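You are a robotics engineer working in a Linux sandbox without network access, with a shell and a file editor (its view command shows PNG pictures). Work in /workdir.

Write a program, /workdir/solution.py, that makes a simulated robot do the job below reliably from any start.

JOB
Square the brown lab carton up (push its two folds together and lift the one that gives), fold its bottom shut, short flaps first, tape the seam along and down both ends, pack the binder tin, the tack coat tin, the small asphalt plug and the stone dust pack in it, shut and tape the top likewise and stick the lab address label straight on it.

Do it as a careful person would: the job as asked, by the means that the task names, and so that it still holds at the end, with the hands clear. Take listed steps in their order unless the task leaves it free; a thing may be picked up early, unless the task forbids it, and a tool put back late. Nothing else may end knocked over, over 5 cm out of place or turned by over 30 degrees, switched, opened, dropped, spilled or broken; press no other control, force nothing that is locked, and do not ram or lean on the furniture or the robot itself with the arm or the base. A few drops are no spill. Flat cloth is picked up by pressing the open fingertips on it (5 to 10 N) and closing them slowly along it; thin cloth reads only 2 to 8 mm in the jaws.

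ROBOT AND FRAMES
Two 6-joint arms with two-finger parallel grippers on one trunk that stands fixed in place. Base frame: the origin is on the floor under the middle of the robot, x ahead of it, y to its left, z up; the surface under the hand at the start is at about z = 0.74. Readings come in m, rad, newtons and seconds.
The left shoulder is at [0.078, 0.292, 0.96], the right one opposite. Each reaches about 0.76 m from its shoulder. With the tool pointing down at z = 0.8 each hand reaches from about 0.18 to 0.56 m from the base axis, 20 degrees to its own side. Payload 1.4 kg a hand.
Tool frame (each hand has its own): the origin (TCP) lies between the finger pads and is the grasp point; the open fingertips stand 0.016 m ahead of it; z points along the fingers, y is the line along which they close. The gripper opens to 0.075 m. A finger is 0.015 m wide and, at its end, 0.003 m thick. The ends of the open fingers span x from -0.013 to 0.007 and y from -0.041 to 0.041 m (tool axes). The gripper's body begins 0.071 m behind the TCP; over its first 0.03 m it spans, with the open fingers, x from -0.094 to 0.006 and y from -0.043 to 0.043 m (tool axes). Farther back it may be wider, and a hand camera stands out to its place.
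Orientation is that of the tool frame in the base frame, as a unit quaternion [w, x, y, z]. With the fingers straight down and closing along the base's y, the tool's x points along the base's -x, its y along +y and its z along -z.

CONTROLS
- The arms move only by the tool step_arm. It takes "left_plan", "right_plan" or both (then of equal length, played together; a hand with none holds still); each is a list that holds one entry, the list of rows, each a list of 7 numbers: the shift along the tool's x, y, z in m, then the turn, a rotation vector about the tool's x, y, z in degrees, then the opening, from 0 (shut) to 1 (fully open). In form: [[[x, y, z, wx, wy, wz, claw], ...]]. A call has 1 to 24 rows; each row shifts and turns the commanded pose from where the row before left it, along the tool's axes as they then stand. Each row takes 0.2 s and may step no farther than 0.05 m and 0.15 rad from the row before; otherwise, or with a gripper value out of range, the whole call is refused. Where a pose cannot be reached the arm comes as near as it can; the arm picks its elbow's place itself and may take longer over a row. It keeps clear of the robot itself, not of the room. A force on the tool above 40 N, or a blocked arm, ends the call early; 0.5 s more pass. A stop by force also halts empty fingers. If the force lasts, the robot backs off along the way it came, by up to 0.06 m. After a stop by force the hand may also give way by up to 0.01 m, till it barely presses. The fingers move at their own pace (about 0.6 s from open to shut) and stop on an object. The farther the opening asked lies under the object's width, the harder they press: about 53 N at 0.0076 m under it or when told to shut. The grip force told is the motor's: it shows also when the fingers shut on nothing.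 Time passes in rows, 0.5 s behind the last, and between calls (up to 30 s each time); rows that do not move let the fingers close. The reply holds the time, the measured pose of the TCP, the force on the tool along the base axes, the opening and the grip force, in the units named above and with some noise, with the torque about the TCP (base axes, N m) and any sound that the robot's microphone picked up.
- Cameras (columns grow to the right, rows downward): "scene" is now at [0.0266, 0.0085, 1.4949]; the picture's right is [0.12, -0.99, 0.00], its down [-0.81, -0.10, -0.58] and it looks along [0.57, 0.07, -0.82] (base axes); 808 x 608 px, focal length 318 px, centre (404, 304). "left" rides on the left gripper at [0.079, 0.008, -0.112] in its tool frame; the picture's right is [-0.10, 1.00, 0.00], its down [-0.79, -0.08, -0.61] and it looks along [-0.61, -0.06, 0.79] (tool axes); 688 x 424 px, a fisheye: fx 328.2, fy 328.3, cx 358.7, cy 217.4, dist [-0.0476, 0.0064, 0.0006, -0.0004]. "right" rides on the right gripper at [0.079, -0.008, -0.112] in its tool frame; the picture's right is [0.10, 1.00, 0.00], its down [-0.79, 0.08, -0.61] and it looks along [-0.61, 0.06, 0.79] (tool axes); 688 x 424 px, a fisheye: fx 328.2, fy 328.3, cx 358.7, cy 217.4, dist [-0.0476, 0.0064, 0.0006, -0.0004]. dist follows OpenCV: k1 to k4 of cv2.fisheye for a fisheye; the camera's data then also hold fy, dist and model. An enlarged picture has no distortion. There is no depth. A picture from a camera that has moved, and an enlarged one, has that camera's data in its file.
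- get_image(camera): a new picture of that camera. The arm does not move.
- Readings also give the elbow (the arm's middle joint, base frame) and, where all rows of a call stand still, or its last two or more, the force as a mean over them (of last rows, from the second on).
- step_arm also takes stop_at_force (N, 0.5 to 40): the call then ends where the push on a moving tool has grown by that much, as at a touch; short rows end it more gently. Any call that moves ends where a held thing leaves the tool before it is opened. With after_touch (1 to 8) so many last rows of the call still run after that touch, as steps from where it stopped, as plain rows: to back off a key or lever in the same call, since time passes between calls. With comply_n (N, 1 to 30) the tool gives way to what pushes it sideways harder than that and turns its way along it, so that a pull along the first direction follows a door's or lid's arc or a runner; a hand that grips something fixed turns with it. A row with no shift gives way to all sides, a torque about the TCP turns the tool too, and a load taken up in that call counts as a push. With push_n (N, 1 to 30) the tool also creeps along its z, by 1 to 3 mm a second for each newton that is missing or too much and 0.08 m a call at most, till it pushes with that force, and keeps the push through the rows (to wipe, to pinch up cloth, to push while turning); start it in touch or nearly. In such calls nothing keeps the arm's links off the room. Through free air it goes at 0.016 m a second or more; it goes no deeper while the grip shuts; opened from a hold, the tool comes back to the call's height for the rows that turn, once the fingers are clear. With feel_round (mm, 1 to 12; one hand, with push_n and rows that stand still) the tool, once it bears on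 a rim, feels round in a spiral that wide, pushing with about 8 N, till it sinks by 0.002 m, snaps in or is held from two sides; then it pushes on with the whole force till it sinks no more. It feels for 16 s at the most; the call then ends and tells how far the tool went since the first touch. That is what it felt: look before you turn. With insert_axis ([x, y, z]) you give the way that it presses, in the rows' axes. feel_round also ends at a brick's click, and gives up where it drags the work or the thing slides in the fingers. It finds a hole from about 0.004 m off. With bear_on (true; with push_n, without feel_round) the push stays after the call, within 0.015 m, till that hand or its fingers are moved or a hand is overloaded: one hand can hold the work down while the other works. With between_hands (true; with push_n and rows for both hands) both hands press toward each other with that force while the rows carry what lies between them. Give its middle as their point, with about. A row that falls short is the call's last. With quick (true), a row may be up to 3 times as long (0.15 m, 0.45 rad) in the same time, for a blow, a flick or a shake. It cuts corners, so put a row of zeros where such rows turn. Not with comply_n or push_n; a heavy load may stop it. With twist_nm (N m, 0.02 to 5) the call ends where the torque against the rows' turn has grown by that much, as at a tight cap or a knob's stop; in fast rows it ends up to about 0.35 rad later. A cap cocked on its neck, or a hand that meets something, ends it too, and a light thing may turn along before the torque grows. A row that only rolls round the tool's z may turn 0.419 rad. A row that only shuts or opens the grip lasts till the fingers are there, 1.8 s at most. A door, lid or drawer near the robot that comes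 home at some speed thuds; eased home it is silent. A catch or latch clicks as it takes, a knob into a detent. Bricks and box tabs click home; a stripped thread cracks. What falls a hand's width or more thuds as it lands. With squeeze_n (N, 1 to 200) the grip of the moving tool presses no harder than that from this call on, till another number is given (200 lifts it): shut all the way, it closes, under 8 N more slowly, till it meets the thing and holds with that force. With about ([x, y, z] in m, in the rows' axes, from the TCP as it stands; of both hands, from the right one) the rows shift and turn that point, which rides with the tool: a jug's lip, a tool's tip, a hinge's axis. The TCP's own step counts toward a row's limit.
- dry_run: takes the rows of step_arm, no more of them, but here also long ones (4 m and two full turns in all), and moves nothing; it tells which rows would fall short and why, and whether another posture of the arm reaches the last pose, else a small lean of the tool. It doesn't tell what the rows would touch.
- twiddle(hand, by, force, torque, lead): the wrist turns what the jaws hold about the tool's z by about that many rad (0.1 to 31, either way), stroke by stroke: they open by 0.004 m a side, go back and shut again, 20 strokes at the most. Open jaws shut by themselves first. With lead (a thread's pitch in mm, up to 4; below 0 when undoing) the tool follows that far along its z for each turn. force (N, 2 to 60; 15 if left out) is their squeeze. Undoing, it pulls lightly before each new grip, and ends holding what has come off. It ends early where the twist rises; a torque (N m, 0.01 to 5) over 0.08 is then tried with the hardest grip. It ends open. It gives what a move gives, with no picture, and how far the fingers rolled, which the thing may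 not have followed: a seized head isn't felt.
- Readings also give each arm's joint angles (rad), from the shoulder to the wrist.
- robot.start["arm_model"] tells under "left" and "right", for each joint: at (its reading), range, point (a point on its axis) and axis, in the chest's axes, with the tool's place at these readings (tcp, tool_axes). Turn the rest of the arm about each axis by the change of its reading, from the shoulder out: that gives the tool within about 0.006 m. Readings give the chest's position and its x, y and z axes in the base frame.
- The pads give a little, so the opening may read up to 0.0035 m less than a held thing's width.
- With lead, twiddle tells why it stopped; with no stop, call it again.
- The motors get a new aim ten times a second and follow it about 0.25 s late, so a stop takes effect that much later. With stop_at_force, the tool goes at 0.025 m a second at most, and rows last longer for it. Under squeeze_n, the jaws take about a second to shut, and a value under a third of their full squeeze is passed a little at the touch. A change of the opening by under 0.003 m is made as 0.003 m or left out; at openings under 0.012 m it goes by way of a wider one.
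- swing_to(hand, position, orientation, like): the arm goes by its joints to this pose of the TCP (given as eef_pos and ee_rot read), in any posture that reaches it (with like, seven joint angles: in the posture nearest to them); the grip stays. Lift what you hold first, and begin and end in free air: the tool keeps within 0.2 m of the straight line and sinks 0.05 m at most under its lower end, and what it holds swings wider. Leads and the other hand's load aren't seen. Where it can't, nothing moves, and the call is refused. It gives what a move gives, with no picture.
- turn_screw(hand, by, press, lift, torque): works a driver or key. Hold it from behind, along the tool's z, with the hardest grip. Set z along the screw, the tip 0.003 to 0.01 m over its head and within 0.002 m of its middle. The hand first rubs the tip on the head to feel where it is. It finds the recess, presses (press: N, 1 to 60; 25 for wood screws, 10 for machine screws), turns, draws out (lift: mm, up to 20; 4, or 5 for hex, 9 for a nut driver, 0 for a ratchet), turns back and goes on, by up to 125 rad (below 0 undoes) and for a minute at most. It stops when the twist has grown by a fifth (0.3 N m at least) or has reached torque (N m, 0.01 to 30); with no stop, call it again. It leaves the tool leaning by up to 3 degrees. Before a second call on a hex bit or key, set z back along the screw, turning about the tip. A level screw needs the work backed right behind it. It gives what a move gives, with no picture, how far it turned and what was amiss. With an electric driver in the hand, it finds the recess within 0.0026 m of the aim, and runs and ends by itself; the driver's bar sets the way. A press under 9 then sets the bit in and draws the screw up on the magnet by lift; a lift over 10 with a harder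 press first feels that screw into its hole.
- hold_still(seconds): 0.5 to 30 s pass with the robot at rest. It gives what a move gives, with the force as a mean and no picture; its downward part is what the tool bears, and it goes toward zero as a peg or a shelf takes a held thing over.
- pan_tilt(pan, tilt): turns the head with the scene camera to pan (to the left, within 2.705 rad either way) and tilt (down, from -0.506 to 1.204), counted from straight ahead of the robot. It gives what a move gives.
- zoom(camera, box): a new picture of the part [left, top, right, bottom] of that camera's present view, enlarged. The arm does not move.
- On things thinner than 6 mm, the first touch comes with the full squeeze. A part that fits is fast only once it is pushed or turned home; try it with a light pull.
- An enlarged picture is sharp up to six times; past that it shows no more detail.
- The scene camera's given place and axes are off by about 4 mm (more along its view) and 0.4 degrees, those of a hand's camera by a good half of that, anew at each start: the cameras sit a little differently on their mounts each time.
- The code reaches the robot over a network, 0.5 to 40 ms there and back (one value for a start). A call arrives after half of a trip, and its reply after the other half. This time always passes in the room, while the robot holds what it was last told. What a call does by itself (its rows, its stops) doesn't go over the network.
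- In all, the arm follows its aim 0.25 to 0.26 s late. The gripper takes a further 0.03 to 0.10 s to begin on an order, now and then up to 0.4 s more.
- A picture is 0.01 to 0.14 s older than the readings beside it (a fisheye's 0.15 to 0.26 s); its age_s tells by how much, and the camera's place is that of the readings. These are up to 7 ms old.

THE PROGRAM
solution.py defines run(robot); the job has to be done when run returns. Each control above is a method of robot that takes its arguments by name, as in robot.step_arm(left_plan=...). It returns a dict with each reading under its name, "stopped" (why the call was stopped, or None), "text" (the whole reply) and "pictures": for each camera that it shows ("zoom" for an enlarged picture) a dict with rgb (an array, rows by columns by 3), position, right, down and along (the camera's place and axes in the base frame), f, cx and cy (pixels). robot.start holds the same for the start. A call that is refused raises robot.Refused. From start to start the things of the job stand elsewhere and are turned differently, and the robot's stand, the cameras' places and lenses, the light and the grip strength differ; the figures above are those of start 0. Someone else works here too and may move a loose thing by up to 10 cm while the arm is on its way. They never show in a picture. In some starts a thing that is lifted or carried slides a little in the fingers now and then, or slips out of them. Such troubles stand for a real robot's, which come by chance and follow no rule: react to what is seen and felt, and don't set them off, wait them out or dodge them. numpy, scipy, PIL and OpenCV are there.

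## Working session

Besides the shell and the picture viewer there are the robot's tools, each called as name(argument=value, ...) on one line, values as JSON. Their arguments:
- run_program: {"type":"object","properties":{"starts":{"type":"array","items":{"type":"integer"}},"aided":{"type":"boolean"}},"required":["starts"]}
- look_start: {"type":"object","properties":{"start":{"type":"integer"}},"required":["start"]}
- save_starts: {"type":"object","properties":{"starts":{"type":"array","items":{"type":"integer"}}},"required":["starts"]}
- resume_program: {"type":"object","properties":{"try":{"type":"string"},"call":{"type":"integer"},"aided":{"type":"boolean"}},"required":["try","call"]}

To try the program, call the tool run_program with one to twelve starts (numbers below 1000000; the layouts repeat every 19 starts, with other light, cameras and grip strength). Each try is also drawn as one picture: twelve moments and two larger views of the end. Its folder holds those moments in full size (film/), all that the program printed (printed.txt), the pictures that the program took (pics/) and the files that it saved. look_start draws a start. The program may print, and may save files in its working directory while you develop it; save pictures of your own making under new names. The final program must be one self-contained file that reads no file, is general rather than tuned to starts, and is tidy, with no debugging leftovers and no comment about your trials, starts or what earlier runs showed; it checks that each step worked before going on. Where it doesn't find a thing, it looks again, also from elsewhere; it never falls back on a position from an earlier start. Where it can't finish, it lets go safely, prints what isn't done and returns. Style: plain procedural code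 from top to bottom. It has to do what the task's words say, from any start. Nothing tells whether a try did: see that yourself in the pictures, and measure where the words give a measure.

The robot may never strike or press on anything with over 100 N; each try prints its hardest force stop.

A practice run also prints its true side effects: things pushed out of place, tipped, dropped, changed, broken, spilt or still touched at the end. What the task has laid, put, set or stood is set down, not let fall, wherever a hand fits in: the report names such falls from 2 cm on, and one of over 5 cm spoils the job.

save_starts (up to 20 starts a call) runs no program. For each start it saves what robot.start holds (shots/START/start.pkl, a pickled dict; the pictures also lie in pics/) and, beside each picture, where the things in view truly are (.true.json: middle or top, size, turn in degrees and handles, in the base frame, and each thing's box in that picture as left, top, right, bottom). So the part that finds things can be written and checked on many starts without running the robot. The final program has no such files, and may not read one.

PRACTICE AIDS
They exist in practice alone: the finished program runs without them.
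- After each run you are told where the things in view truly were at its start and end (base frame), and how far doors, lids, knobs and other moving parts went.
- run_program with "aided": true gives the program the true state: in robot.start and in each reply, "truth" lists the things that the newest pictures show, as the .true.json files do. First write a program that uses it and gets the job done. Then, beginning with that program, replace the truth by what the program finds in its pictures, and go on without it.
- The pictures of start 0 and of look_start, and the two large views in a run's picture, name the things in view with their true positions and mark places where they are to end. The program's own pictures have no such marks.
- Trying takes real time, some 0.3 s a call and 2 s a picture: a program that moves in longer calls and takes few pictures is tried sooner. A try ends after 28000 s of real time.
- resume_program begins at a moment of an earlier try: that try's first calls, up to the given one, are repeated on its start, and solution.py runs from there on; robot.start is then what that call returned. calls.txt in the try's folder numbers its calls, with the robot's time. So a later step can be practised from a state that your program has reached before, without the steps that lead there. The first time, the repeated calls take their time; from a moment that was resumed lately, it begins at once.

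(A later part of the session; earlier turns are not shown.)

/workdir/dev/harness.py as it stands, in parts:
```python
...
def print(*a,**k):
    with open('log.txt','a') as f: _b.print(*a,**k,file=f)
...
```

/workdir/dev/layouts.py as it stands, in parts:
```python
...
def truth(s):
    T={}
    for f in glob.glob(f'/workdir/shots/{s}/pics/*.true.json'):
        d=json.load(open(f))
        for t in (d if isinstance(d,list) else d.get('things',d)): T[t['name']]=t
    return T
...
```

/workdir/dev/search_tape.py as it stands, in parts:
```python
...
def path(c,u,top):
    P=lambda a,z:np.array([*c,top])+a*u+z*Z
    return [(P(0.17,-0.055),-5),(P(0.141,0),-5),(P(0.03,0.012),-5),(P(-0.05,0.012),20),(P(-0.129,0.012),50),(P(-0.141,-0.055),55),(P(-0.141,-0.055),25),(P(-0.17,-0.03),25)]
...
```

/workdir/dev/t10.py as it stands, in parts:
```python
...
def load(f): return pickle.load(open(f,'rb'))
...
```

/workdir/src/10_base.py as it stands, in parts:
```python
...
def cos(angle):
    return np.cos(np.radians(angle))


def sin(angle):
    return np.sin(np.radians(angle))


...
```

```bash
cd /workdir; for f in e29 e36 e34 e35; do echo "#### $f"; cat dev/$f.py; done; cat dev/layouts.py
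```

```text
#### e29
from lib import *
def run(robot):
    begin(robot); T=ST['truth']; h='left'
    c,u,v,yaw=flat_frame(); R=side_tool(u,-Z,60)@rot(Z,180); P=c+0.055*Z-0.12*u
    move(h,*tipto(P+0.015*Z,R),step=0.01); move(h,*tipto(P+0.065*Z,R),step=0.01); travel(h,[0.3,0.3,1.0],tool(0))
    carry([0.41,-0.14],-90,phi=30); travel('right',[0.3,-0.45,1.0],tool(0))
    snap(None); g,G,gy=gun_frame(); R=tool(gy); P=g+G@[-0.07,-0.018,0]; P[2]=0.772
    travel('right',P+0.1*Z,R,claw=0.7); move('right',P+0.01*Z,step=0.015); settle('right',P); grip('right',0,n=4)
    move('right',P+0.04*Z,step=0.01); P=P-0.06*Y; move('right',P+0.04*Z,tool(60),turn=0.08); move('right',P+0.005*Z,step=0.008); grip('right',0.7,n=3); shift('right',0.08*Z); snap(None)
    if os.getcwd()=='/tmp/mock': T['red tape gun']=dict(T['red tape gun'],yaw=60,centre=P-rot(Z,60)@[-0.07,-0.018,0.003])
    g,G,gy=gun_frame(); R=tool(gy-180); P=g+G@GRIP; P[2]=0.772
    travel('right',P+0.08*Z,R); move('right',P+0.01*Z,step=0.015); settle('right',P); grip('right',0,n=4)
    shift('right',0.15*Z,step=0.015)
    fresh(); c,u,v,yaw=flat_frame()
    if os.getcwd()=='/tmp/mock': c=np.array([0.41,-0.14,0.876])
    R=side_tool(u,-Z,55)@rot(Z,180); P=c+0.055*Z-0.06*u
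    travel2({h:[tipto(P+0.08*Z-0.15*u,R),tipto(P+0.07*Z,R)]},claw=1)
    for z,f in((0.035,0),(0.03,10),(0.015,14),(0,16),(0,20)): move(h,*loaded(h,*tipto(P+z*Z,R),-f*Z),step=0.008)
    hold=(P,R); fresh()
    if os.getcwd()!='/tmp/mock': c,u,v,yaw=flat_frame()
    ST['V'].update(c=c,u=u); h='right'
    def rep(tag,pic=None):
        r=ST['r']
        if pic: snap_at(pic,c-0.03*u+0.05*Z,0.16)
        d=roller()-c; g=lambda n: T['brown lab carton '+n]['now']; p,R=pose(h); pc,Rc=ST['cmd'][h]
        print(ST['n'],tag,r['time'],'roller',np.array([d@u,d@v,d@Z]).round(3),'lam',round(np.degrees(np.arcsin(R[:,0]@u))),'dq',(ik(h,pc,Rc)-ik(h,p,R)).round(2)[3:],'er',round(np.linalg.norm(rv(R@Rc.T)),2),'box',(flat_frame()[0]-c).round(3),g('front bottom flap'),g('back bottom flap'),r['stopped'] or '',*[l for l in r['text'].split('\n') if 'heard' in l])
        if r['stopped']: raise SystemExit
    P=lambda a,z: c+a*u+z*Z-0.004*v
    travel2({h:[gun_pose(P(0.28,0.06),u,0),gun_pose(P(0.165,-0.005),u,-5)]}); rep('near')
    move(h,*gun_pose(P(0.141,-0.005),u,-5,-4*u),step=0.006); rep('4N','a')
    move2({h:[gun_pose(P(0.141,0.03),u,-5,-4*u+0.5*Z),gun_pose(P(0.137,0.055),u,-5,-1.5*u+0.5*Z)]},step=0.004); rep('up')
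    move2({h:[gun_pose(P(0.128,0.067),u,-5,-0.5*u),gun_pose(P(0.122,0.067),u,-5,-8*Z-1*u)]},step=0.005); rep('corner','b')
    move(h,*gun_pose(P(0.02,0.067),u,-5,-9*Z-1*u),step=0.006); rep('top','c')
    Q,R=hold; move('left',*tipto(Q+0.01*Z,R),step=0.01); move('left',*tipto(Q+0.05*Z-0.05*u,R),step=0.015); rep('left off','d')
    travel('left',[0.36,0.29,0.87],tool(0,0,90,-45)); rep('left away')
    move(h,*gun_pose(P(-0.05,0.067),u,25,-9*Z-1*u),step=0.006,turn=0.04); rep('top','e')
    move(h,*gun_pose(P(-0.11,0.067),u,50,-7*Z-1*u),step=0.006,turn=0.04); rep('top','f'); snap('f2','left')
    for a in(-0.125,-0.135,-0.143):
        move(h,*gun_pose(P(a,0.067),u,52,-5*Z-0.5*u),step=0.004); rep('edge'); 
    snap('g2','left')
    move(h,*gun_pose(P(-0.141,0.0),u,52,-0.5*Z),step=0.004); rep('down','h'); snap('h2','left')
    for lam in(45,38,31,24,17,10):
        move(h,*gun_pose(P(-0.141,0.0),u,lam,-0.5*Z),step=0.005,turn=0.03); rep('tilt'); snap('t%d'%lam,'left')
        if 'snap' in ST['r']['text']: break
    move(h,*gun_pose(P(-0.18,0.02),u,15),step=0.006); rep('off','i'); snap('i2','left')
#### e36
from lib import *
def run(robot):
    begin(robot); T=ST['truth']; h='right'; V=ST['V']; c,u=V['c'],V['u']; v=np.cross(Z,u); LAM=85
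    def rep(tag,pic=None):
        r=ST['r']
        if pic: snap_at(pic,c-0.13*u+0.03*Z,0.11)
        d=roller()-c; p,R=pose(h); pc,Rc=ST['cmd'][h]
        print(ST['n'],tag,r['time'],'roller',np.array([d@u,d@v,d@Z]).round(3),'lam',round(np.degrees(np.arctan2(R[:,0]@u,-R[2,0]))),'er',round(np.linalg.norm(rv(R@Rc.T)),2),'box',((flat_frame()[0]-c)@u).round(3),round(flat_frame()[3],1),r['right_force'],r['stopped'] or '',heard())
        if r['stopped']: raise SystemExit
    P=lambda a,z: c+a*u+z*Z-0.002*v
    move(h,*gun_pose(P(0.141,-0.005),u,-5,-4*u),step=0.006)
    move2({h:[gun_pose(P(0.141,0.035),u,-5,-4*u+0.5*Z),gun_pose(P(0.137,0.07),u,-5,-1.5*u+0.5*Z)]},step=0.004); rep('wall')
    move(h,*gun_pose(P(0.118,0.075),u,-5),step=0.005)
    move(h,*gun_pose(P(0.118,0.067),u,-5,-8*Z),step=0.005)
    move(h,*gun_pose(P(0.02,0.067),u,-5,-9*Z-1*u),step=0.006); rep('top')
    R=side_tool(u,-Z,55)@rot(Z,180); Q=c+0.055*Z-0.06*u; move('left',*tipto(Q+0.01*Z,R),step=0.01); move('left',*tipto(Q+0.06*Z-0.05*u,R),step=0.015)
    HIGHP=fk('left',np.array([-0.55,-0.15,1.35,0.3,-0.2,1.5]))[:2]; travel('left',*HIGHP,claw=0)
    move(h,*gun_pose(P(-0.04,0.067),u,35,-8*Z-1*u),step=0.008,turn=0.05); rep('top')
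    move(h,*gun_pose(P(-0.105,0.067),u,LAM,-6*Z),step=0.008,turn=0.05); rep('top'); z=(roller()-c)[2]
    move(h,*gun_pose(P(-0.15,z),u,LAM,-3.5*Z),step=0.004); rep('edge')
    move(h,*gun_pose(P(-0.155,z-0.018),u,LAM),step=0.004); rep('off')
    Q=c+0.055*Z-0.04*u+0.03*v; R=tool(np.degrees(np.arctan2(Q[1]-0.3,Q[0]-0.06)),25,95,-15)
    travel2({'left':[tipto(Q+0.2*Z,tool(-45,60,95,-20)),tipto(Q+0.03*Z,R)]})
    move('left',*tipto(Q,R),step=0.008); move('left',*loaded('left',*tipto(Q,R),-13*Z-3*u),step=0.008); snap(None); rep('left press')
    if os.getcwd()!='/tmp/mock': c=flat_frame()[0]
    move(h,*gun_pose(P(-0.15,z-0.04),u,LAM),step=0.004); rep('below')
    move(h,*gun_pose(P(-0.138,z-0.04),u,LAM,6*u-0.5*Z),step=0.004); rep('wall')
    move(h,*gun_pose(P(-0.138,z-0.068),u,LAM,6*u-0.5*Z),step=0.004); rep('down')
    move(h,*gun_pose(P(-0.165,z-0.075),u,LAM),step=0.006); rep('away')
    move('left',*tipto(Q+0.03*Z,R),step=0.01); travel2({'left':[tipto(Q+0.2*Z,tool(-45,60,95,-20)),HIGHP]})
    move(h,*gun_pose(P(-0.175,0.01),u,35),step=0.012); rep('up'); move(h,*gun_pose(P(-0.17,0.11),u,22),step=0.012); rep('up')
    move(h,*gun_pose(P(0.26,0.11),u,0),step=0.03); rep('back'); travel('left',[0.3,0.4,1.0],tool(0))
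    G=np.array([0.41,-0.54,0.772]); R=tool(-120)
    travel(h,G+0.15*Z,R); move(h,G+0.03*Z,step=0.015); settle(h,G+0.012*Z); move(h,ST['cmd'][h][0]-0.025*Z,step=0.005); grip(h,0.8,n=3); shift(h,0.1*Z)
    travel('right',[0.3,-0.4,1.0],tool(0)); fresh(); c,u,v,yaw=flat_frame()
    if MOCK: T['red tape gun']=dict(T['red tape gun'],yaw=60,centre=G-rot(Z,60)@GRIP)
    print(tr('red tape gun'),c,yaw)
    quarter(c,u,c,np.array([0.40,-0.10,0.826]),-100,0.92); snap('a')
    c,u,v,yaw=flat_frame()
    if MOCK: c=np.array([0.4,-0.1,0.829]); u=np.array([*cs(-100),0]); v=np.cross(Z,u)
    quarter(c,u,c+0.03*Z-0.015*v,np.array([0.405,-0.10,0.806]),-100,0.895); park(); snap('b')
#### e34
from lib import *
def run(robot):
    begin(robot); T=ST['truth']; park(claw=1); snap(None); h='left'
    t=T['lab address label']; c=np.array(t['centre']); e=np.array([*cs(t['yaw']),0]); f=np.cross(Z,e); E=c-0.057*f
    travel('right',*look_pose('right',E,[0.15,-1,0.25],0.36)); zoom_at('a','right',E)
    dip=45; z=cs(dip)[0]*f-cs(dip)[1]*Z; y=-(cs(dip)[1]*f+cs(dip)[0]*Z); R=np.column_stack([np.cross(y,z),y,z])
    up=lambda P,w: finger(P,R,-1,w)
    def rep(tag,pic=None):
        r=ST['r']
        if pic: zoom_at(pic,'right',E+0.02*f+0.01*Z,55)
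        else: snap(None,'right')
        print(tag,r['time'],ftip(h,-1).round(3),r['left_grip_width'],r['left_force'],tr('lab address label'),T['lab address label']['foot_top_z'],T['label feeder']['centre'],heard())
    G=E+0.02*f+0.003*Z
    travel2({h:[up(G+0.1*Z-0.03*f,0.05),up(G+0.02*Z-0.02*f,0.05)]},claw=0.05/0.075); move(h,*up(G,0.05),step=0.005); settle(h,up(G,0.05)[0]); rep('at','b'); snap('b2','left')
    for w in(0.03,0.015): move(h,*up(G,w),claw=w/0.075); grip(h,w/0.075,n=2); rep(w,'c%d'%(w*1000))
    move(h,*up(G,0.0),claw=0); grip(h,0,n=3); rep('shut','d')
    for k in(1,2,3):
        shift(h,-0.02*f+0.007*Z,step=0.004); rep('pull','e%d'%k)
    shift(h,0.06*Z,step=0.01); rep('up'); zoom_at('f','right',tip(h)+0.02*f,90); snap('f2','left')
#### e35
from lib import *
def run(robot):
    begin(robot); T=ST['truth']; h='left'; travel('right',[0.3,-0.4,1.0],tool(0))
    C=np.array([0.44,0.0,0.754]); f=np.array([*cs(-65),0]); e=np.cross(f,Z)
    def Rd(dip):
        z=cs(dip)[0]*f-cs(dip)[1]*Z; y=-(cs(dip)[1]*f+cs(dip)[0]*Z); return np.column_stack([np.cross(y,z),y,z])
    def rep(tag,pic=None):
        r=ST['r']
        if pic: zoom_at(pic,'right',C+0.02*Z,80)
        else: snap(None,'right')
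        t=T['lab address label']; d=tip(h)-C; l=np.array(t['centre'])-C
        print(tag,r['time'],np.array([d@f,d@e,d[2]]).round(3),r['left_force'],np.array([l@f,l@e,l[2]]).round(3),t['yaw'],t['tilt'],t['foot_top_z'],heard())
    travel('right',*look_pose('right',C,[-0.5,-1,0.35],0.3))
    shift(h,0.05*Z); far=C+0.057*f
    at=lambda a,dip,r=0.094,up=0: tipto(far+r*(-cs(a)[0]*f+cs(a)[1]*Z)+up*Z,Rd(dip))
    travel(h,*at(56,45,up=0.08)); move(h,*at(56,45,up=0.015),step=0.015); rep('over','a')
    move(h,*at(56,45,up=-0.002),step=0.005); rep('touch','b')
    for a,dip in((40,40),(25,35),(12,32),(4,30)):
        move(h,*at(a,dip),step=0.006); rep(a,'c%d'%a)
    grip(h,0.2,n=3); rep('open','d')
    for k in(1,2):
        shift(h,-0.015*f+0.003*Z,step=0.004); rep('back','e%d'%k)
    shift(h,0.06*Z-0.02*f,step=0.01); rep('up','f'); snap_at('g',C,0.1)
import json,glob,numpy as np,cv2
def truth(s):
    T={}
    for f in glob.glob(f'/workdir/shots/{s}/pics/*.true.json'):
        d=json.load(open(f))
        for t in (d if isinstance(d,list) else d.get('things',d)): T[t['name']]=t
    return T
if __name__=='__main__':
    S=300; ims=[]
    for s in range(19):
        T=truth(s); im=np.full((270,400,3),255,np.uint8)
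        px=lambda p:(int(200-p[1]*S),int(265-p[0]*S))
        def box(c,yaw,a,b,col):
            u=np.array([np.cos(np.radians(yaw)),np.sin(np.radians(yaw))]); v=np.array([-u[1],u[0]])
            cv2.polylines(im,[np.array([px(np.array(c[:2])+i*u+j*v) for i,j in((a[0],b[0]),(a[1],b[0]),(a[1],b[1]),(a[0],b[1]))])],True,col,1)
        for x in(0.2,0.4,0.6): cv2.line(im,px((x,0.66)),px((x,-0.66)),(225,225,225))
        cv2.line(im,px((0,0)),px((0.85,0)),(225,225,225))
        t=dict(T['brown lab carton inside']); a=np.radians(t['yaw']); t['centre']=np.array(t['top'][:2])+0.0445*np.array([-np.sin(a),np.cos(a)]); box(t['centre'],t['yaw'],(-0.125,0.295),(-0.135,0.135),(30,90,160)); box(t['centre'],t['yaw'],(-0.125,0.125),(-0.05,0.05),(30,90,160))
        t=T['label feeder']; box(t['centre'],t['yaw'],(-0.06,0.06),(-0.059,0.059),(0,0,0))
        t=T['lab address label']; box(t['centre'],t['yaw'],(-0.038,0.038),(-0.057,0.057),(150,150,150))
        t=T.get('red tape gun',dict(centre=np.zeros(3),yaw=0)); box(t['centre'],t['yaw'],(-0.153,-0.03),(-0.029,-0.007),(0,0,255)); a=np.radians(t['yaw']); G=np.array([[np.cos(a),-np.sin(a)],[np.sin(a),np.cos(a)]])
        cv2.circle(im,px(t['centre'][:2]+G@[0.036,0.009]),int(0.054*S),(0,120,255)); cv2.circle(im,px(t['centre'][:2]+G@[0.142,-0.05]),int(0.012*S),(0,0,0))
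        for n,col in(('binder tin',(0,0,255)),('tack coat tin',(255,0,0)),('small asphalt plug',(0,0,0))): cv2.circle(im,px(T.get(n,dict(centre=[0,0]))['centre']),int(0.027*S),col,-1)
        t=T.get('stone dust pack',dict(centre=np.zeros(3),yaw=0)); box(t['centre'],t['yaw'],(-0.0375,0.0375),(-0.025,0.025),(0,160,0))
        for y in(0.3,-0.3): cv2.circle(im,px((0.06,y)),4,(0,0,0),-1)
        cv2.putText(im,str(s),(5,20),0,0.6,(0,0,0),1); cv2.rectangle(im,(0,0),(399,269),(0,0,0))
        ims.append(im)
    ims.append(ims[0]*0+255)
    cv2.imwrite('/tmp/lay.png',np.vstack([np.hstack(ims[i:i+4]) for i in range(0,20,4)]))
```

```bash
cd /workdir; python3 dev/layouts.py; python3 - <<'E'
import sys; sys.path.insert(0,'dev')
from layouts import truth
import pickle, numpy as np
T=pickle.load(open('dev/tables.pkl','rb'))
for s in range(19):
    t=truth(s); f=lambda n: np.round(t[n]['centre'][:2],2).tolist() if n in t else None
    c=t['brown lab carton inside']; a=np.radians(c['yaw']); at=np.array(c['top'][:2])+0.0445*np.array([-np.sin(a),np.cos(a)])+0.085*np.array([np.cos(a),np.sin(a)])
    print(s,np.round(T[s],2),'cart',at.round(2),round(c['yaw']),'gun',f('red tape gun'),round(t.get('red tape gun',{'yaw':0})['yaw']),'feed',f('label feeder'),round(t['label feeder']['yaw']),f('binder tin'),f('tack coat tin'),f('small asphalt plug'),f('stone dust pack'))
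E
```

```text
0 [0.28 0.04] cart [0.45 0.04] -85 gun [0.5, -0.25] 6 feed [0.41, 0.37] -53 [0.66, -0.01] [0.73, -0.35] [0.76, -0.27] [0.67, 0.18]
1 [0.25 0.  ] cart [0.41 0.  ] -90 gun [0.42, -0.32] 10 feed [0.43, 0.33] -90 [0.62, 0.18] [0.63, -0.47] [0.7, -0.36] [0.68, 0.32]
2 [0.13 0.1 ] cart [0.31 0.1 ] -90 gun [0.32, -0.22] 10 feed [0.33, 0.43] -90 [0.49, 0.14] [0.57, -0.21] [0.5, 0.03] [0.52, 0.23]
3 [ 0.13 -0.02] cart [ 0.32 -0.02] -87 gun [0.32, -0.34] 6 feed [0.33, 0.29] -82 [0.54, 0.12] [0.61, -0.46] [0.65, -0.34] [0.53, 0.36]
4 [0.23 0.  ] cart [0.41 0.  ] -90 gun None 0 feed [0.43, 0.33] -90 [0.67, 0.34] [0.68, -0.44] [0.62, 0.05] [0.56, 0.42]
5 [0.13 0.  ] cart [0.31 0.  ] -90 gun [0.32, -0.32] 10 feed [0.33, 0.33] -90 [0.56, 0.33] [0.54, -0.41] [0.52, -0.07] [0.44, 0.46]
6 [0.27 0.06] cart [0.51 0.06] -63 gun [0.5, -0.23] 9 feed [0.42, 0.44] -88 [0.63, 0.36] [0.76, -0.34] [0.66, 0.18] [0.54, 0.38]
7 [ 0.23 -0.06] cart [ 0.38 -0.06] -74 gun [0.43, -0.36] 9 feed [0.45, 0.26] -97 [0.66, 0.19] [0.54, -0.55] [0.68, -0.45] [0.71, 0.27]
8 [ 0.12 -0.06] cart [ 0.34 -0.06] -68 gun None 0 feed [0.28, 0.31] -107 [0.52, 0.06] [0.74, -0.37] [0.56, -0.05] [0.5, 0.4]
9 [0.27 0.05] cart [0.46 0.05] -90 gun [0.47, -0.27] 10 feed [0.48, 0.38] -90 [0.69, 0.06] [0.66, -0.1] [0.72, -0.34] [0.64, 0.31]
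10 [0.15 0.1 ] cart [0.33 0.12] -90 gun [0.32, -0.22] 2 feed [0.32, 0.42] -88 [0.35, 0.55] [0.66, -0.29] [0.56, -0.19] [0.51, 0.34]
11 [0.24 0.1 ] cart [0.39 0.11] -111 gun [0.41, -0.21] 10 feed [0.45, 0.47] -57 [0.32, 0.4] [0.72, -0.35] [0.7, -0.25] [0.63, 0.57]
12 [0.13 0.07] cart [0.29 0.07] -84 gun [0.31, -0.26] 8 feed [0.4, 0.38] -95 [0.53, 0.2] [0.54, -0.25] [0.53, 0.1] [0.63, 0.31]
13 [0.12 0.07] cart [0.32 0.07] -78 gun None 0 feed [0.31, 0.39] -126 [0.47, 0.31] [0.55, -0.27] [0.52, 0.14] [0.46, 0.51]
14 [ 0.18 -0.06] cart [ 0.32 -0.09] -90 gun [0.36, -0.39] 8 feed [0.38, 0.25] -98 [0.56, -0.02] [0.63, -0.57] [0.63, -0.37] [0.59, 0.24]
15 [0.18 0.05] cart [0.36 0.05] -97 gun None 0 feed [0.46, 0.44] -106 [0.57, 0.14] [0.68, -0.22] [0.64, -0.42] [0.6, 0.48]
16 [0.24 0.05] cart [0.41 0.05] -90 gun [0.42, -0.27] 10 feed [0.43, 0.38] -90 [0.31, 0.41] [0.58, -0.42] [0.67, -0.26] [0.61, 0.33]
17 [ 0.17 -0.05] cart [ 0.32 -0.05] -88 gun None 0 feed [0.41, 0.3] -55 [0.54, 0.2] [0.45, -0.57] [0.57, 0.06] [0.64, 0.35]
18 [ 0.12 -0.05] cart [ 0.31 -0.05] -90 gun [0.32, -0.37] 10 feed [0.33, 0.28] -90 [0.57, 0.28] [0.53, -0.22] [0.57, -0.42] [0.45, 0.36]
```

View /tmp/lay.png

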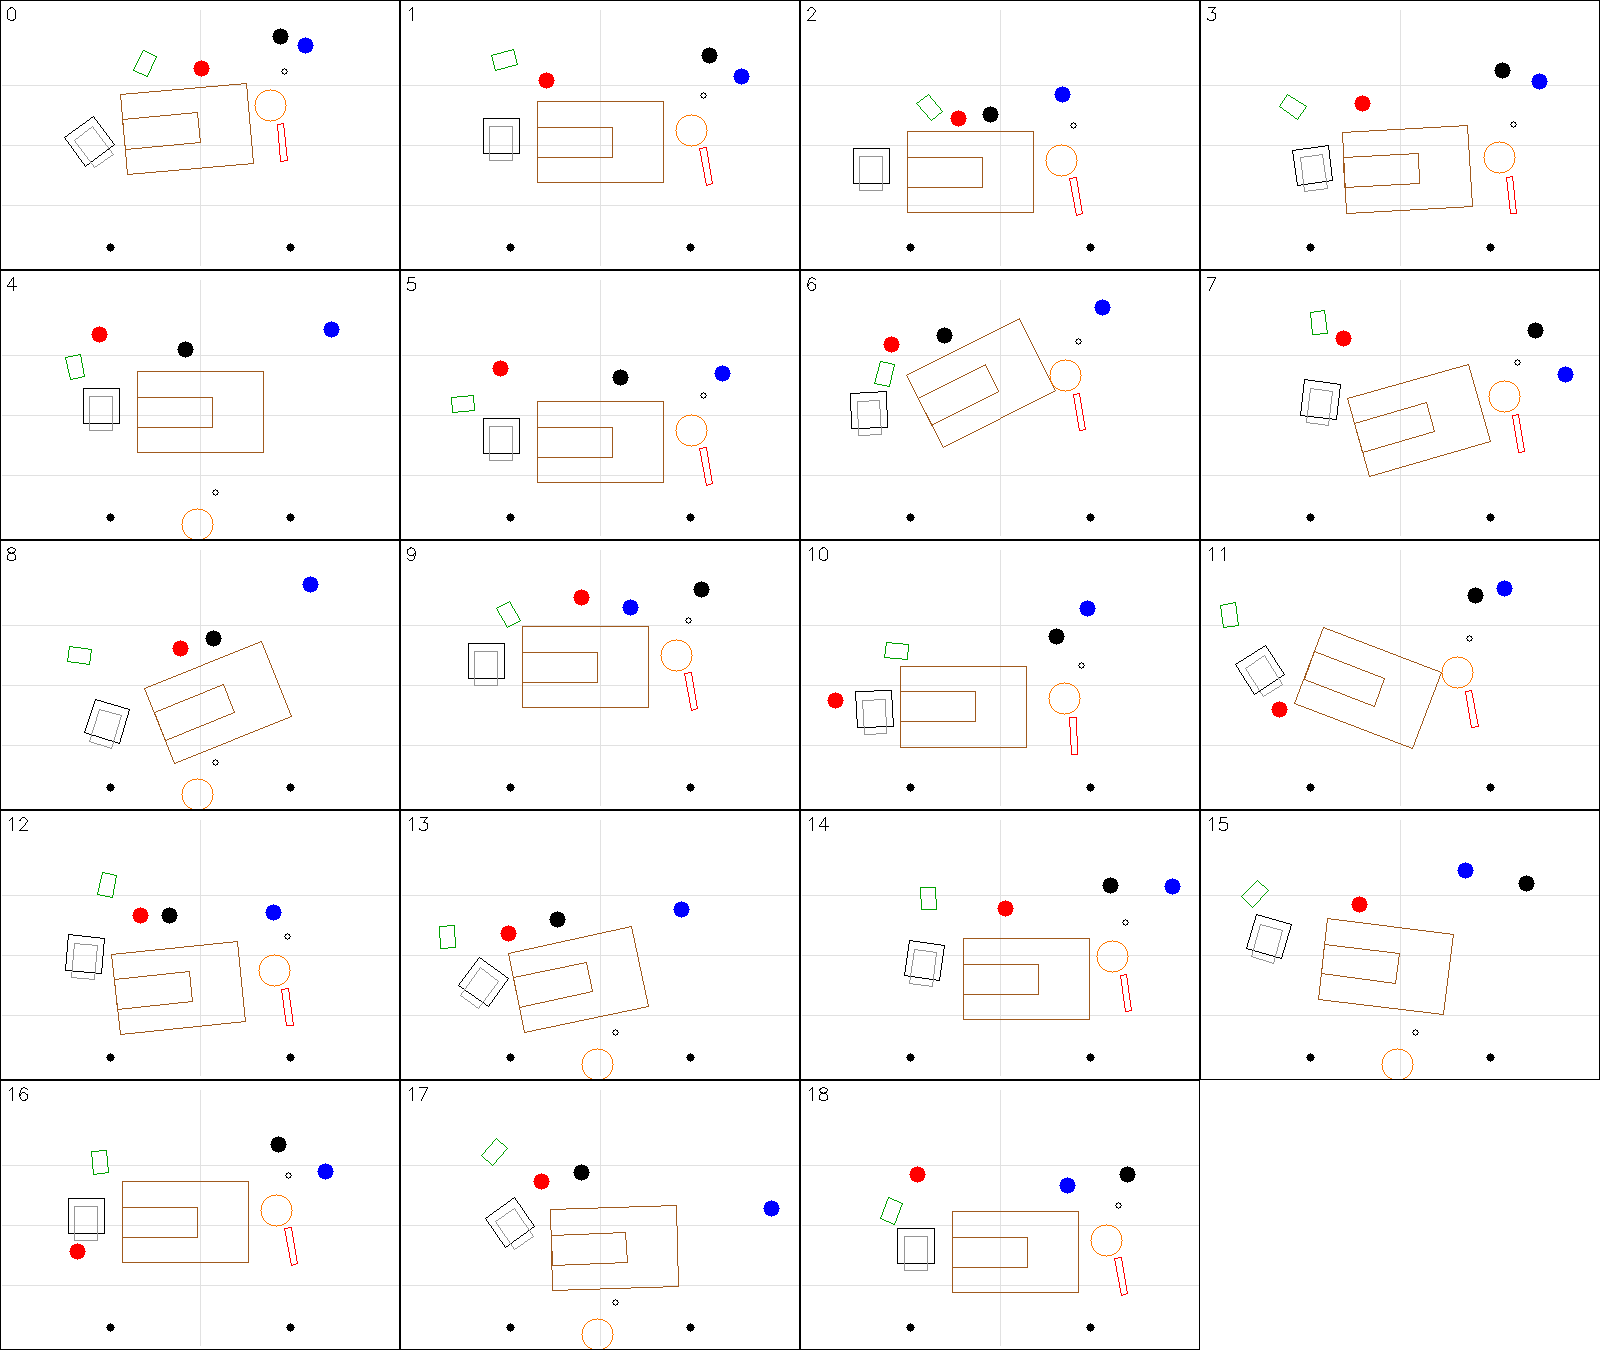

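View /workdir/start0/pics/000_scene.png

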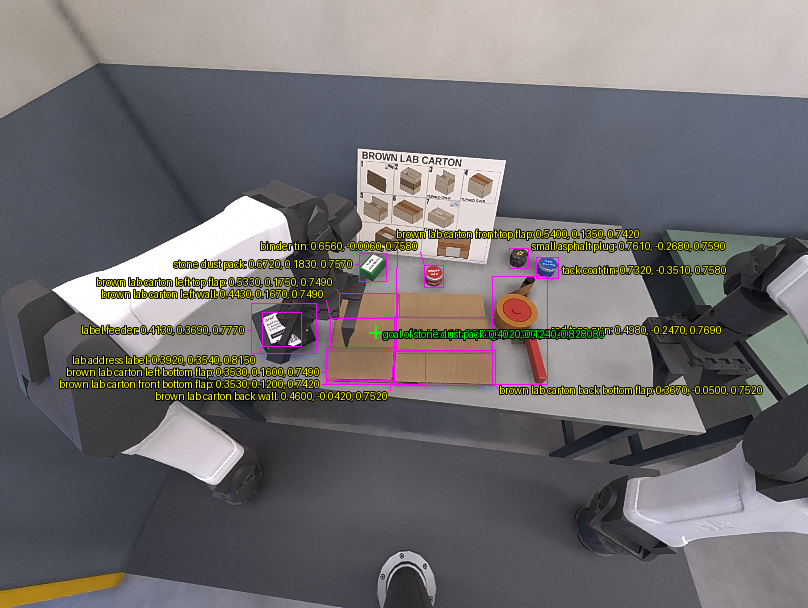

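```bash
cd /workdir; cat dev/e18.py; ls runs | tail -40 | tr '\n' ' '; for r in 040 041 042; do echo == $r; cut -c1-210 runs/${r}_start9/printed.txt | head -30; done
```

```text
from lib import *
def run(robot):
    begin(robot)
    ang=lambda: (snap(None),ST['r']['time'],ST['truth']['brown lab carton left wall']['now'])[1:]
    print(tip('left'),tip('right'))
    move2({'left':[(ST['cmd']['left'][0]+[0,0.04,0.1],None)],'right':[(ST['cmd']['right'][0]+[0,-0.12,0.03],None)]},step=0.04); print(ang())
    for k in(0.5,1,2,4,8,15,30): call('hold_still',seconds=k); print(ang())
044_start9 045_start9 046_start9 047_start9 048_start9 049_start9 050_start9 051_start9 052_start9 053_start9 054_start9 055_start9 056_start9 057_start9 058_start9 059_start9 060_start9 061_start9 062_start9 063_start9 064_start9 065_start9 066_start9 067_start9 068_start9 069_start9 070_start13 070_start17 070_start4 070_start8 071_start15 071_start2 071_start9 072_start21 072_start23 072_start27 072_start28 072_start30 072_start34 073_start21 == 040
20 [9.9 0.3 0.7] [-9.7 -0.   1.4] [-2.1, 9.7, 0.5] [-0.6, -11.5, -0.2] [ 0.0027 -0.0007 -0.0003] [ 0.0011 -0.0028 -0.0077] 16.0 [0.434, -0.116, 0.794] 
30 [9.8 0.3 1.4] [-10.4   0.1  -0.7] [0.3, 10.4, 0.0] [-0.4, -11.1, 2.1] [ 0.003  -0.0007  0.    ] [ 0.0012 -0.0017 -0.0048] 27.4 [0.434, -0.104, 0.824] 
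45 [11.5  0.7  1.4] [-9.4 -0.1 -2.8] [6.5, 10.2, -3.0] [6.4, -9.2, 4.3] [-0.0013  0.0001  0.0011] [-0.0046 -0.0005  0.0002] 44.9 [0.434, -0.088, 0.866] 
60 [9.6 0.5 1.7] [-6.3 -0.5 -3.6] [3.4, 9.6, -2.4] [0.1, -6.7, 6.4] [-0.0019  0.0008  0.0012] [-0.0081 -0.0009  0.0036] 61.7 [0.435, -0.066, 0.896] 
75 [4.  0.2 2.6] [-3.1 -0.2 -4.3] [0.5, 4.4, -0.3] [-3.2, -1.8, 4.1] [ 0.0123 -0.0025  0.0114] [-0.0232 -0.0029  0.0103] 89.3 [0.433, -0.028, 0.922] 
90 [ 0.7 -0.8  2.1] [-0.6 -0.5 -2.3] [1.8, 2.3, -0.6] [-2.9, -1.1, 1.8] [ 0.0163 -0.003   0.0177] [-0.0247 -0.0039  0.0031] 107.4 [0.433, 0.01, 0.922] 
100 [ 0.4 -0.8  2.5] [-0.2 -0.3 -1.6] [0.8, 1.5, -1.7] [-5.0, -2.2, 2.0] [ 0.0163 -0.0031  0.0177] [-0.0233 -0.0046 -0.0014] 117.0 [0.433, 0.037, 0.913] 
110 [ 0.6 -0.1  1.8] [ 0.1 -0.4 -1.1] [-2.5, -0.1, -0.2] [-2.7, -0.6, 0.9] [ 0.0173 -0.0036  0.0202] [-0.0202 -0.0062 -0.0056] 127.5 [0.433, 0.062, 0.902] 
110 [-0.8  0.1  1.2] [ 1.3 -0.2  0.1] [-4.3, -0.7, 0.1] [7.5, 2.1, -0.1] [ 0.014  -0.0033  0.0132] [-0.0167 -0.0046 -0.0052] 125.6 [0.432, 0.062, 0.898] 
110 [-1.5  0.1  1.4] [ 1.7 -0.   1.1] [-8.9, -2.5, 3.0] [-0.7, 0.9, -0.2] [ 0.0099 -0.0055  0.0046] [-0.0136 -0.0042 -0.0056] 122.5 [0.431, 0.061, 0.894] 
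110 [-1.7 -0.1  0.7] [1.9 0.2 1.1] [-3.3, -1.3, 3.9] [0.6, 0.4, -0.7] [ 0.0055 -0.0039  0.0003] [-0.0079 -0.0042 -0.0047] 120.0 [0.431, 0.056, 0.893] 
110 [-2.6  0.4 -0.7] [ 1.3 -0.1  1.4] [-0.3, -1.5, 1.9] [4.5, 1.5, 0.0] [ 0.0051 -0.0039 -0.0002] [-0.0017 -0.0026 -0.0034] 117.8 [0.431, 0.051, 0.896] 
100 [-2.7  0.4 -0.7] [ 0.9 -0.1  1.7] [-0.1, -0.2, 1.9] [2.3, 1.1, 0.0] [ 0.0052 -0.0038 -0.0001] [-0.0006 -0.001  -0.0045] 107.5 [0.431, 0.022, 0.908] 
90 [-2.9  0.2 -0.6] [ 0.7 -0.1  1.9] [-0.2, -1.4, 2.2] [7.7, 0.6, -1.2] [ 0.0052 -0.0039 -0.0001] [ 0.0001 -0.0005 -0.0051] 97.2 [0.431, -0.007, 0.914] 
80 [-2.9  0.2 -0.6] [ 0.6 -0.2  1.9] [1.0, -0.3, 1.7] [7.0, 0.9, 1.7] [ 0.0051 -0.0039 -0.0001] [-0.0003 -0.0005 -0.0045] 87.2 [0.431, -0.037, 0.915] 
 rw=67 lw=67 bw=113 lbf=0 rbf=-0 fbf=0 bbf=0 ltf=0 rtf=0 ftf=1 btf=0 in=[0.386, -0.029, 0.828] -90.0
 rw=62 lw=62 bw=118 lbf=0 rbf=-0 fbf=0 bbf=0 ltf=0 rtf=0 ftf=1 btf=0 in=[0.386, -0.029, 0.828] -90.0
== 041
(132.7, [0.386, -0.035, 0.837])
(129.3, [0.386, -0.031, 0.828])
130 (135.0, [0.388, -0.028, 0.828]) [-0.8 -0.1 -2.2] [-4.7, -2.8, 2.7]
140 (135.0, [0.391, -0.012, 0.828]) [-3.6 -0.3 -8.2] [-3.9, -3.4, 7.6]
150 (135.0, [0.395, 0.006, 0.828]) [ -6.7   0.7 -14.4] [-2.9, -5.7, 14.1]
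140 (134.5, [0.395, 0.006, 0.828]) [-0.2 -0.2 -3. ] [-0.4, -0.1, 2.1]
125 (126.0, [0.394, 0.006, 0.828]) [1.4 0.1 1.7] [-5.4, -0.5, -0.6]
110 (126.0, [0.394, 0.006, 0.828]) [ 1.  -0.2  1.9] [4.4, 1.3, 0.4]
100 (126.0, [0.394, 0.006, 0.828]) [ 1.  -0.3  2.2] [3.1, 0.5, -0.5]
90 (126.0, [0.394, 0.006, 0.829]) [ 0.7 -0.   1.6] [10.7, 2.7, 0.3]
80 (126.0, [0.394, 0.006, 0.828]) [ 0.6 -0.1  2. ] [8.7, 1.1, 0.6]
(125.9, [0.394, 0.006, 0.828])
(125.8, [0.394, 0.006, 0.828])
(125.7, [0.394, 0.006, 0.828])
(125.7, [0.394, 0.006, 0.828])
== 042
[0.4328 0.2212 0.8859] [ 0.4351 -0.1962  0.9332]
Traceback (most recent call last):
  File "solution.py", line 7, in run
    move2({'left':[(ST['cmd']['left'][0]+[0,0.04,0.1],None)],'right':[(ST['cmd']['right'][0]+[0,-0.12,0.03],None)]},step=0.04); print(ang())
    ~~~~~^^^^^^^^^^^^^^^^^^^^^^^^^^^^^^^^^^^^^^^^^^^^^^^^^^^^^^^^^^^^^^^^^^^^^^^^^^^^^^^^^^^^^^^^^^^^^^^^^^^^^^^^^^^^^^^^^^^^^
  File "/workdir/dev/lib.py", line 80, in move2
    return play(paths,**kw)
  File "/workdir/dev/lib.py", line 62, in play
    raise RuntimeError([l for l in r['text'].split('\n') if 'out of reach' in l])
RuntimeError: ['left hand out of reach, approached as far as the arm can: row 2 (row 2: joint 4 at its end (1 is at the shoulder); short by 0.029 m and 0.017 rad)']
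```

```bash
cd /workdir; for r in 039 051 069; do echo == $r; cut -c1-230 runs/${r}_start9/printed.txt | head -48; done; ls runs/069_start9
```

```text
== 039
[9] grip t=10.2 rt=23 | r p=[ 0.3939 -0.3015  0.7725] e=[0.5 0.2 0.6] er=[ 0.2 -0.2  0.2] F=[1.8, -0.2, 1.4] w=0.0217 
[11] lift t=13.2 rt=31 | r p=[ 0.3814 -0.3026  0.8107] e=[-12.   -0.9 -11.2] er=[-0.1  2.9 -0. ] F=[0.5, -0.4, -5.1] w=0.0217 
[-0.07, 0.31, -0.04] 55.3
{'centre': [0.454, -0.274, 0.802], 'yaw': 9.0, 'tilt': 3}
{'centre': [0.466, -0.437, 0.769], 'yaw': 10.0, 'tilt': 0}
[22] press t=27.0 rt=63 | l p=[0.4605 0.1742 0.7673] e=[ 1.  -0.8  8.3] er=[-0.5 -0.3  0.1] F=[-9.1, 2.6, 5.1] w=0.0 | r p=[ 0.4605 -0.0742  0.7684] e=[1.  0.8 9.4] er=[ 0.3 -0.3 -0. ] F=[-6.5, -2.8, 5.0] w=0.0 
[23] drag t=29.5 rt=70 | l p=[0.4316 0.075  0.7682] e=[3.6 5.  9.2] er=[ 0.7 -0.8 -0.1] F=[-6.5, 5.1, 3.8] w=0.0 | r p=[ 0.4348 -0.1711  0.768 ] e=[6.8 8.9 9. ] er=[ 1.8 -1.4 -0. ] F=[3.6, 2.0, 4.2] w=0.0 
[-0.025 -0.09   0.   ] [-0.03 -0.1   0.  ] -90.0
{'feeder': 0.014, 'label': 0.03, 'gun': 0.548, 'items': 0.062} {'feeder': 0.582, 'label': 0.604, 'gun': 0.016, 'items': 0.158}
touch [-0.0162 -0.0012  0.0049] [0.0216 0.0016 0.0037]
[-0.3  0.5  0.4] [0.5 0.1 1.2] [0.0021 0.0004 0.0014] [-0.0049  0.      0.0062] 0.4513
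[-0.4  0.4  0.5] [0.6 0.3 1.4] [0.0066 0.0018 0.0012] [-0.0113 -0.0008  0.006 ] 0.4404
[-0.4  0.5  0.5] [0.5 0.3 1.3] [0.0108 0.0022 0.0009] [-0.0173 -0.0002  0.007 ] 0.4302
[-0.6  0.6  0.8] [0.6 0.1 1.4] [ 0.0147  0.0011 -0.0001] [-0.0232  0.0002  0.0066] 0.4204
[-0.4  0.6  0.6] [0.2 0.1 1.1] [0.0171 0.0012 0.0001] [-0.026   0.0005  0.0067] 0.4152
[ 0.3  0.6 -0. ] [-0.7  0.1  0.9] [0.0176 0.0012 0.0002] [-0.0269  0.0006  0.0057] 0.414
[ 1.5  0.8 -0.8] [-1.9  0.1  0.9] [0.0177 0.0014 0.0004] [-0.0284  0.0008  0.0055] 0.4127
4 0 [ 3.8  0.1 -1. ] [-4.3  0.   0.6] [ 0.0002 -0.0005 -0.0001] [-0.     -0.0005 -0.0001] 2.0 [0.435, -0.121, 0.751] 
8 0.0 [ 7.6  0.3 -0.9] [-7.9 -0.   0.7] [ 0.0015 -0.0005  0.0001] [-0.0019 -0.0006  0.0002] 2.0 [0.435, -0.121, 0.751] 
10 0.015 [ 9.5  0.5 -0.8] [-8.5 -0.1  2.5] [ 0.002  -0.0006  0.0004] [-0.0026 -0.0016  0.0095] 2.0 [0.434, -0.121, 0.757] 
10 0.035 [ 9.3  0.3 -0.3] [-8.  -0.1  2.6] [ 0.0023 -0.0005  0.0007] [-0.0033 -0.0035  0.0285] 2.0 [0.433, -0.121, 0.771] 
14 0.035 [12.9  0.2  0.3] [-11.9  -0.1   1. ] [ 0.0038 -0.0004  0.0013] [-0.0066 -0.0029  0.0326] 11.6 [0.433, -0.119, 0.782] 
== 051
['back wall', 'back bottom flap', 'front top flap', 'back top flap'] (array([ 0.419 , -0.0185,  0.876 ]), array([ 0.0079, -1.    ,  0.    ]), array([-0., -0., -1.]))
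near 323.9 long -0.0 0.0 90.5 [ 0.419  -0.0185  0.876 ] -89.5 [-0.  -0.1 -0.5] [ 0.3138 -0.0444  1.0369] 
touch 325.2 long 0.0 0.0 90.5 [ 0.419  -0.0185  0.876 ] -89.5 [ 0.  -1.4 -1.2] [ 0.3142 -0.0454  1.0124] 
0 327.2 long 0.1 0.0 90.5 [ 0.419 -0.019  0.876] -89.5 [ 0.2 -2.1 -7.6] [ 0.3146 -0.0448  1.0102] 
15 328.7 long 8.6 0.0 90.5 [ 0.42  -0.019  0.876] -89.5 [  1.2  -2.2 -10.3] [ 0.3307 -0.0434  1.0087] 
30 330.1 long 17.6 0.0 91.2 [ 0.424 -0.019  0.876] -90.0 [  1.7  -2.1 -11. ] [ 0.347  -0.0442  1.006 ] 
45 331.5 long 48.7 0.0 91.2 [ 0.4175 -0.019   0.876 ] -90.2 [-0.1  0.9 -8.6] [ 0.3773 -0.046   0.9813] 
60 332.9 long 68.0 0.0 90.8 [ 0.4225 -0.019   0.876 ] -89.8 [ 1.3  1.  -6.2] [ 0.3803 -0.0412  0.9512] 
75 334.7 long 90.9 0.0 90.8 [ 0.4225 -0.019   0.876 ] -89.8 [ 1.6  0.8 -6. ] [ 0.3881 -0.041   0.9301] 
90 336.1 long 90.9 0.0 90.8 [ 0.422 -0.019  0.876] -89.5 [ 0.5 -1.3 -9.6] [ 0.3905 -0.0456  0.9286] 
held 343.6 long 91.1 0.0 90.7 [ 0.422 -0.019  0.876] -89.5 [ -0.7  -1.4 -16.1] [ 0.3905 -0.0447  0.9265] 
back 349.4 long 53.5 0.0 90.6 [ 0.4215 -0.019   0.876 ] -89.8 [-0.1  1.7  1.2] [0.3717 0.1249 1.0143] 
far 352.2 long 53.5 0.0 90.6 [ 0.4215 -0.019   0.876 ] -89.8 [0.5 0.4 0.2] [ 0.5342 -0.053   1.0363] 
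touch 353.6 long 53.5 0.0 90.6 [ 0.4215 -0.019   0.876 ] -89.8 [ 1.3 -0.6 -0.1] [ 0.5341 -0.054   1.0103] 
0 356.4 long 53.5 0.4 90.6 [ 0.42  -0.019  0.876] -89.5 [ 0.2  0.1 -5.9] [ 0.531  -0.054   1.0043] 
15 358.1 long 53.5 8.8 90.6 [ 0.416 -0.019  0.876] -89.5 [-0.9  1.1 -7.3] [ 0.5143 -0.0541  1.0033] 
30 359.5 long 53.5 14.6 90.6 [ 0.412 -0.019  0.876] -89.5 [-1.7  1.2 -7.7] [ 0.5007 -0.0538  1.0022] 
45 360.9 long 53.5 42.1 90.6 [ 0.417 -0.019  0.876] -89.5 [-0.  -0.5 -7.7] [ 0.472  -0.0542  0.9835] 
60 362.3 long 53.5 60.2 90.8 [ 0.4125 -0.019   0.876 ] -89.8 [-1.1  1.5 -6.4] [ 0.4599 -0.0528  0.9577] 
75 364.1 long 54.5 76.5 90.6 [ 0.411 -0.019  0.876] -89.5 [-0.6  0.4 -7.2] [ 0.4538 -0.0535  0.9441] 
90 365.5 long 60.8 80.7 90.0 [ 0.4095 -0.019   0.876 ] -88.9 [ 1.3 -2.  -9.7] [ 0.4591 -0.0543  0.9387] 
held 373.6 long 53.5 76.3 88.2 [ 0.407  -0.0195  0.876 ] -87.3 [ 0.6 -1.   0.4] [ 0.4617 -0.0571  0.9454] 
back 379.0 long 53.5 45.3 89.6 [ 0.3905 -0.017   0.876 ] -88.0 [ 3.3 -4.4  3.3] [0.4743 0.116  1.0071] 
over 383.2 long 53.4 48.9 87.7 [ 0.386 -0.073  0.876] -89.5 [ 2.1 -2.8  1.8] [0.3821 0.0384 0.9831] 
(0.035, 0) 384.6 long 53.9 63.6 87.7 [ 0.3875 -0.073   0.876 ] -89.3 [ 2.  -3.3  0.1] [0.3807 0.0377 0.9621] 
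(0.03, 10) 386.4 long 69.3 79.3 87.7 [ 0.387 -0.073  0.876] -89.1 [ 1.  -1.6 -5.6] [0.3751 0.0443 0.9428] 
(0.015, 14) 387.8 long 87.5 90.6 87.7 [ 0.3865 -0.073   0.876 ] -88.9 [  0.9  -1.8 -10.6] [0.3728 0.0461 0.9289] 
(0, 16) 389.0 long 90.6 90.6 87.7 [ 0.387 -0.073  0.876] -89.1 [  1.2  -3.  -17.5] [0.3728 0.0462 0.9261] 
(0, 22) 390.2 long 90.6 90.6 87.7 [ 0.3865 -0.073   0.876 ] -88.9 [  0.5  -1.7 -21.6] [0.3689 0.047  0.9202] 
== 069
2 wall 469.5 roller [0.125 0.004 0.078] lam -7 er 0.15 box 0.002 -88.2 [0.6, -0.1, -5.7]  rip, rip
5 top 478.7 roller [ 0.018 -0.     0.067] lam -6 er 0.18 box 0.003 -88.2 [-0.3, -2.7, 3.2]  rip rip, rip
10 top 492.8 roller [-0.053  0.     0.062] lam 32 er 0.02 box 0.002 -88.2 [0.7, -1.6, 4.8]  rip, rip, rip rip
12 top 499.1 roller [-0.106 -0.001  0.064] lam 82 er 0.12 box 0.002 -88.2 [-1.8, -10.0, 2.4]  rip rip
13 edge 502.1 roller [-0.16   0.002  0.038] lam 78 er 0.04 box 0.004 -87.9 [-1.0, -5.0, -3.4]  
14 off 503.1 roller [-0.157  0.001  0.051] lam 83 er 0.03 box 0.004 -87.9 [-3.7, -17.1, -0.5]  
18 left press 510.9 roller [-0.158  0.001  0.053] lam 84 er 0.03 box 0.008 -88.2 [-1.1, -2.5, -3.5]  
19 below 512.9 roller [-0.154 -0.003  0.025] lam 85 er 0.02 box 0.0 -88.2 [0.8, 3.0, -4.5]  
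20 wall 515.6 roller [-0.132 -0.007  0.023] lam 85 er 0.11 box 0.0 -88.2 [2.0, 9.0, -4.8]  rip
21 down 517.8 roller [-0.133 -0.008  0.001] lam 85 er 0.11 box 0.0 -88.2 [-3.6, -5.8, 0.3]  rip
22 away 520.3 roller [-0.169 -0.    -0.006] lam 83 er 0.03 box 0.0 -88.2 [2.7, 8.8, -7.8]  
25 up 530.4 roller [-0.182  0.     0.012] lam 33 er 0.02 box -0.006 -87.3 [0.5, 0.0, -5.0]  
26 up 533.1 roller [-0.174  0.     0.11 ] lam 21 er 0.05 box -0.006 -87.3 [-3.6, -6.9, -8.8]  snap
27 back 537.2 roller [0.263 0.002 0.109] lam 0 er 0.15 box -0.006 -87.3 [1.3, 1.2, -0.6]  
{'centre': [0.431, -0.478, 0.769], 'yaw': 59.0, 'tilt': 0} [ 0.402  -0.1345  0.876 ] -87.28444877676785
lifted (array([ 0.397 , -0.1245,  0.919 ]), array([ 0.0631, -0.9972, -0.0394]), array([-0.02 ,  0.04 , -0.999])) [  8.8534 -23.2079  -0.9827] [-8.3646  5.5759 -1.6031]
turned (array([ 0.382 , -0.0925,  0.8955]), array([-0.0631, -0.9895,  0.1301]), array([-0.9883,  0.0799,  0.1298]))
[42]  t=571.8 rt=142 | l p=[0.4036 0.0451 0.9065] e=[-14.6  35.  -34.9] er=[10.   1.8 -2.6] F=[9.0, 10.2, -1.5] w=0.0751 | r p=[ 0.3814 -0.2355  0.9279] e=[ -1.1 -14.2 -12.4] er=[-2.5 -1.9  0.4] F=[-5.6, -9.7, -0.3] w=0.0748 
['inside', 'back wall', 'back top flap'] (array([ 0.3885, -0.086 ,  0.8285]), array([-0.1143, -0.9934,  0.0039]), array([-0.9927,  0.1203, -0.    ]))  rw=88 lw=88 bw=92 lbf=101 rbf=103 fbf=90 bbf=91 ltf=1 rtf=0 ftf=1 btf=0 in=[0.3
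lifted (array([ 0.3875, -0.0775,  0.8645]), array([-0.1379, -0.9891, -0.0512]), array([-0.9901,  0.14  ,  0.01  ])) [  7.6856 -25.3797   0.9752] [-7.0738  4.2797 -2.4401]
turned (array([ 0.3755, -0.093 ,  0.867 ]), array([-0.0669, -0.9765,  0.2048]), array([0.1104, 0.2007, 0.9734]))
[51]  t=590.8 rt=160 | l p=[0.407  0.0465 0.8809] e=[-16.1  37.  -35.7] er=[ 9.8  2.  -2.3] F=[-7.0, 10.9, -1.3] w=0.0751 | r p=[ 0.387  -0.2353  0.9045] e=[ -0.4 -14.4 -10.7] er=[-2.4 -2.   0.3] F=[-2.4, -7.9, 0.3] w=0.0748 
['inside', 'front bottom flap', 'back bottom flap'] (array([ 0.382 , -0.0875,  0.792 ]), array([-0.1342, -0.9909,  0.    ]), array([-0., -0.,  1.]))  rw=88 lw=88 bw=92 lbf=99 rbf=101 fbf=90 bbf=91 ltf=1 rtf=0 ftf=1 btf=0 in=[0.398
a.pkl
a.png
b.pkl
b.png
calls.txt
cmdlog.pkl
film
film.png
pics
printed.txt
solution.py
```

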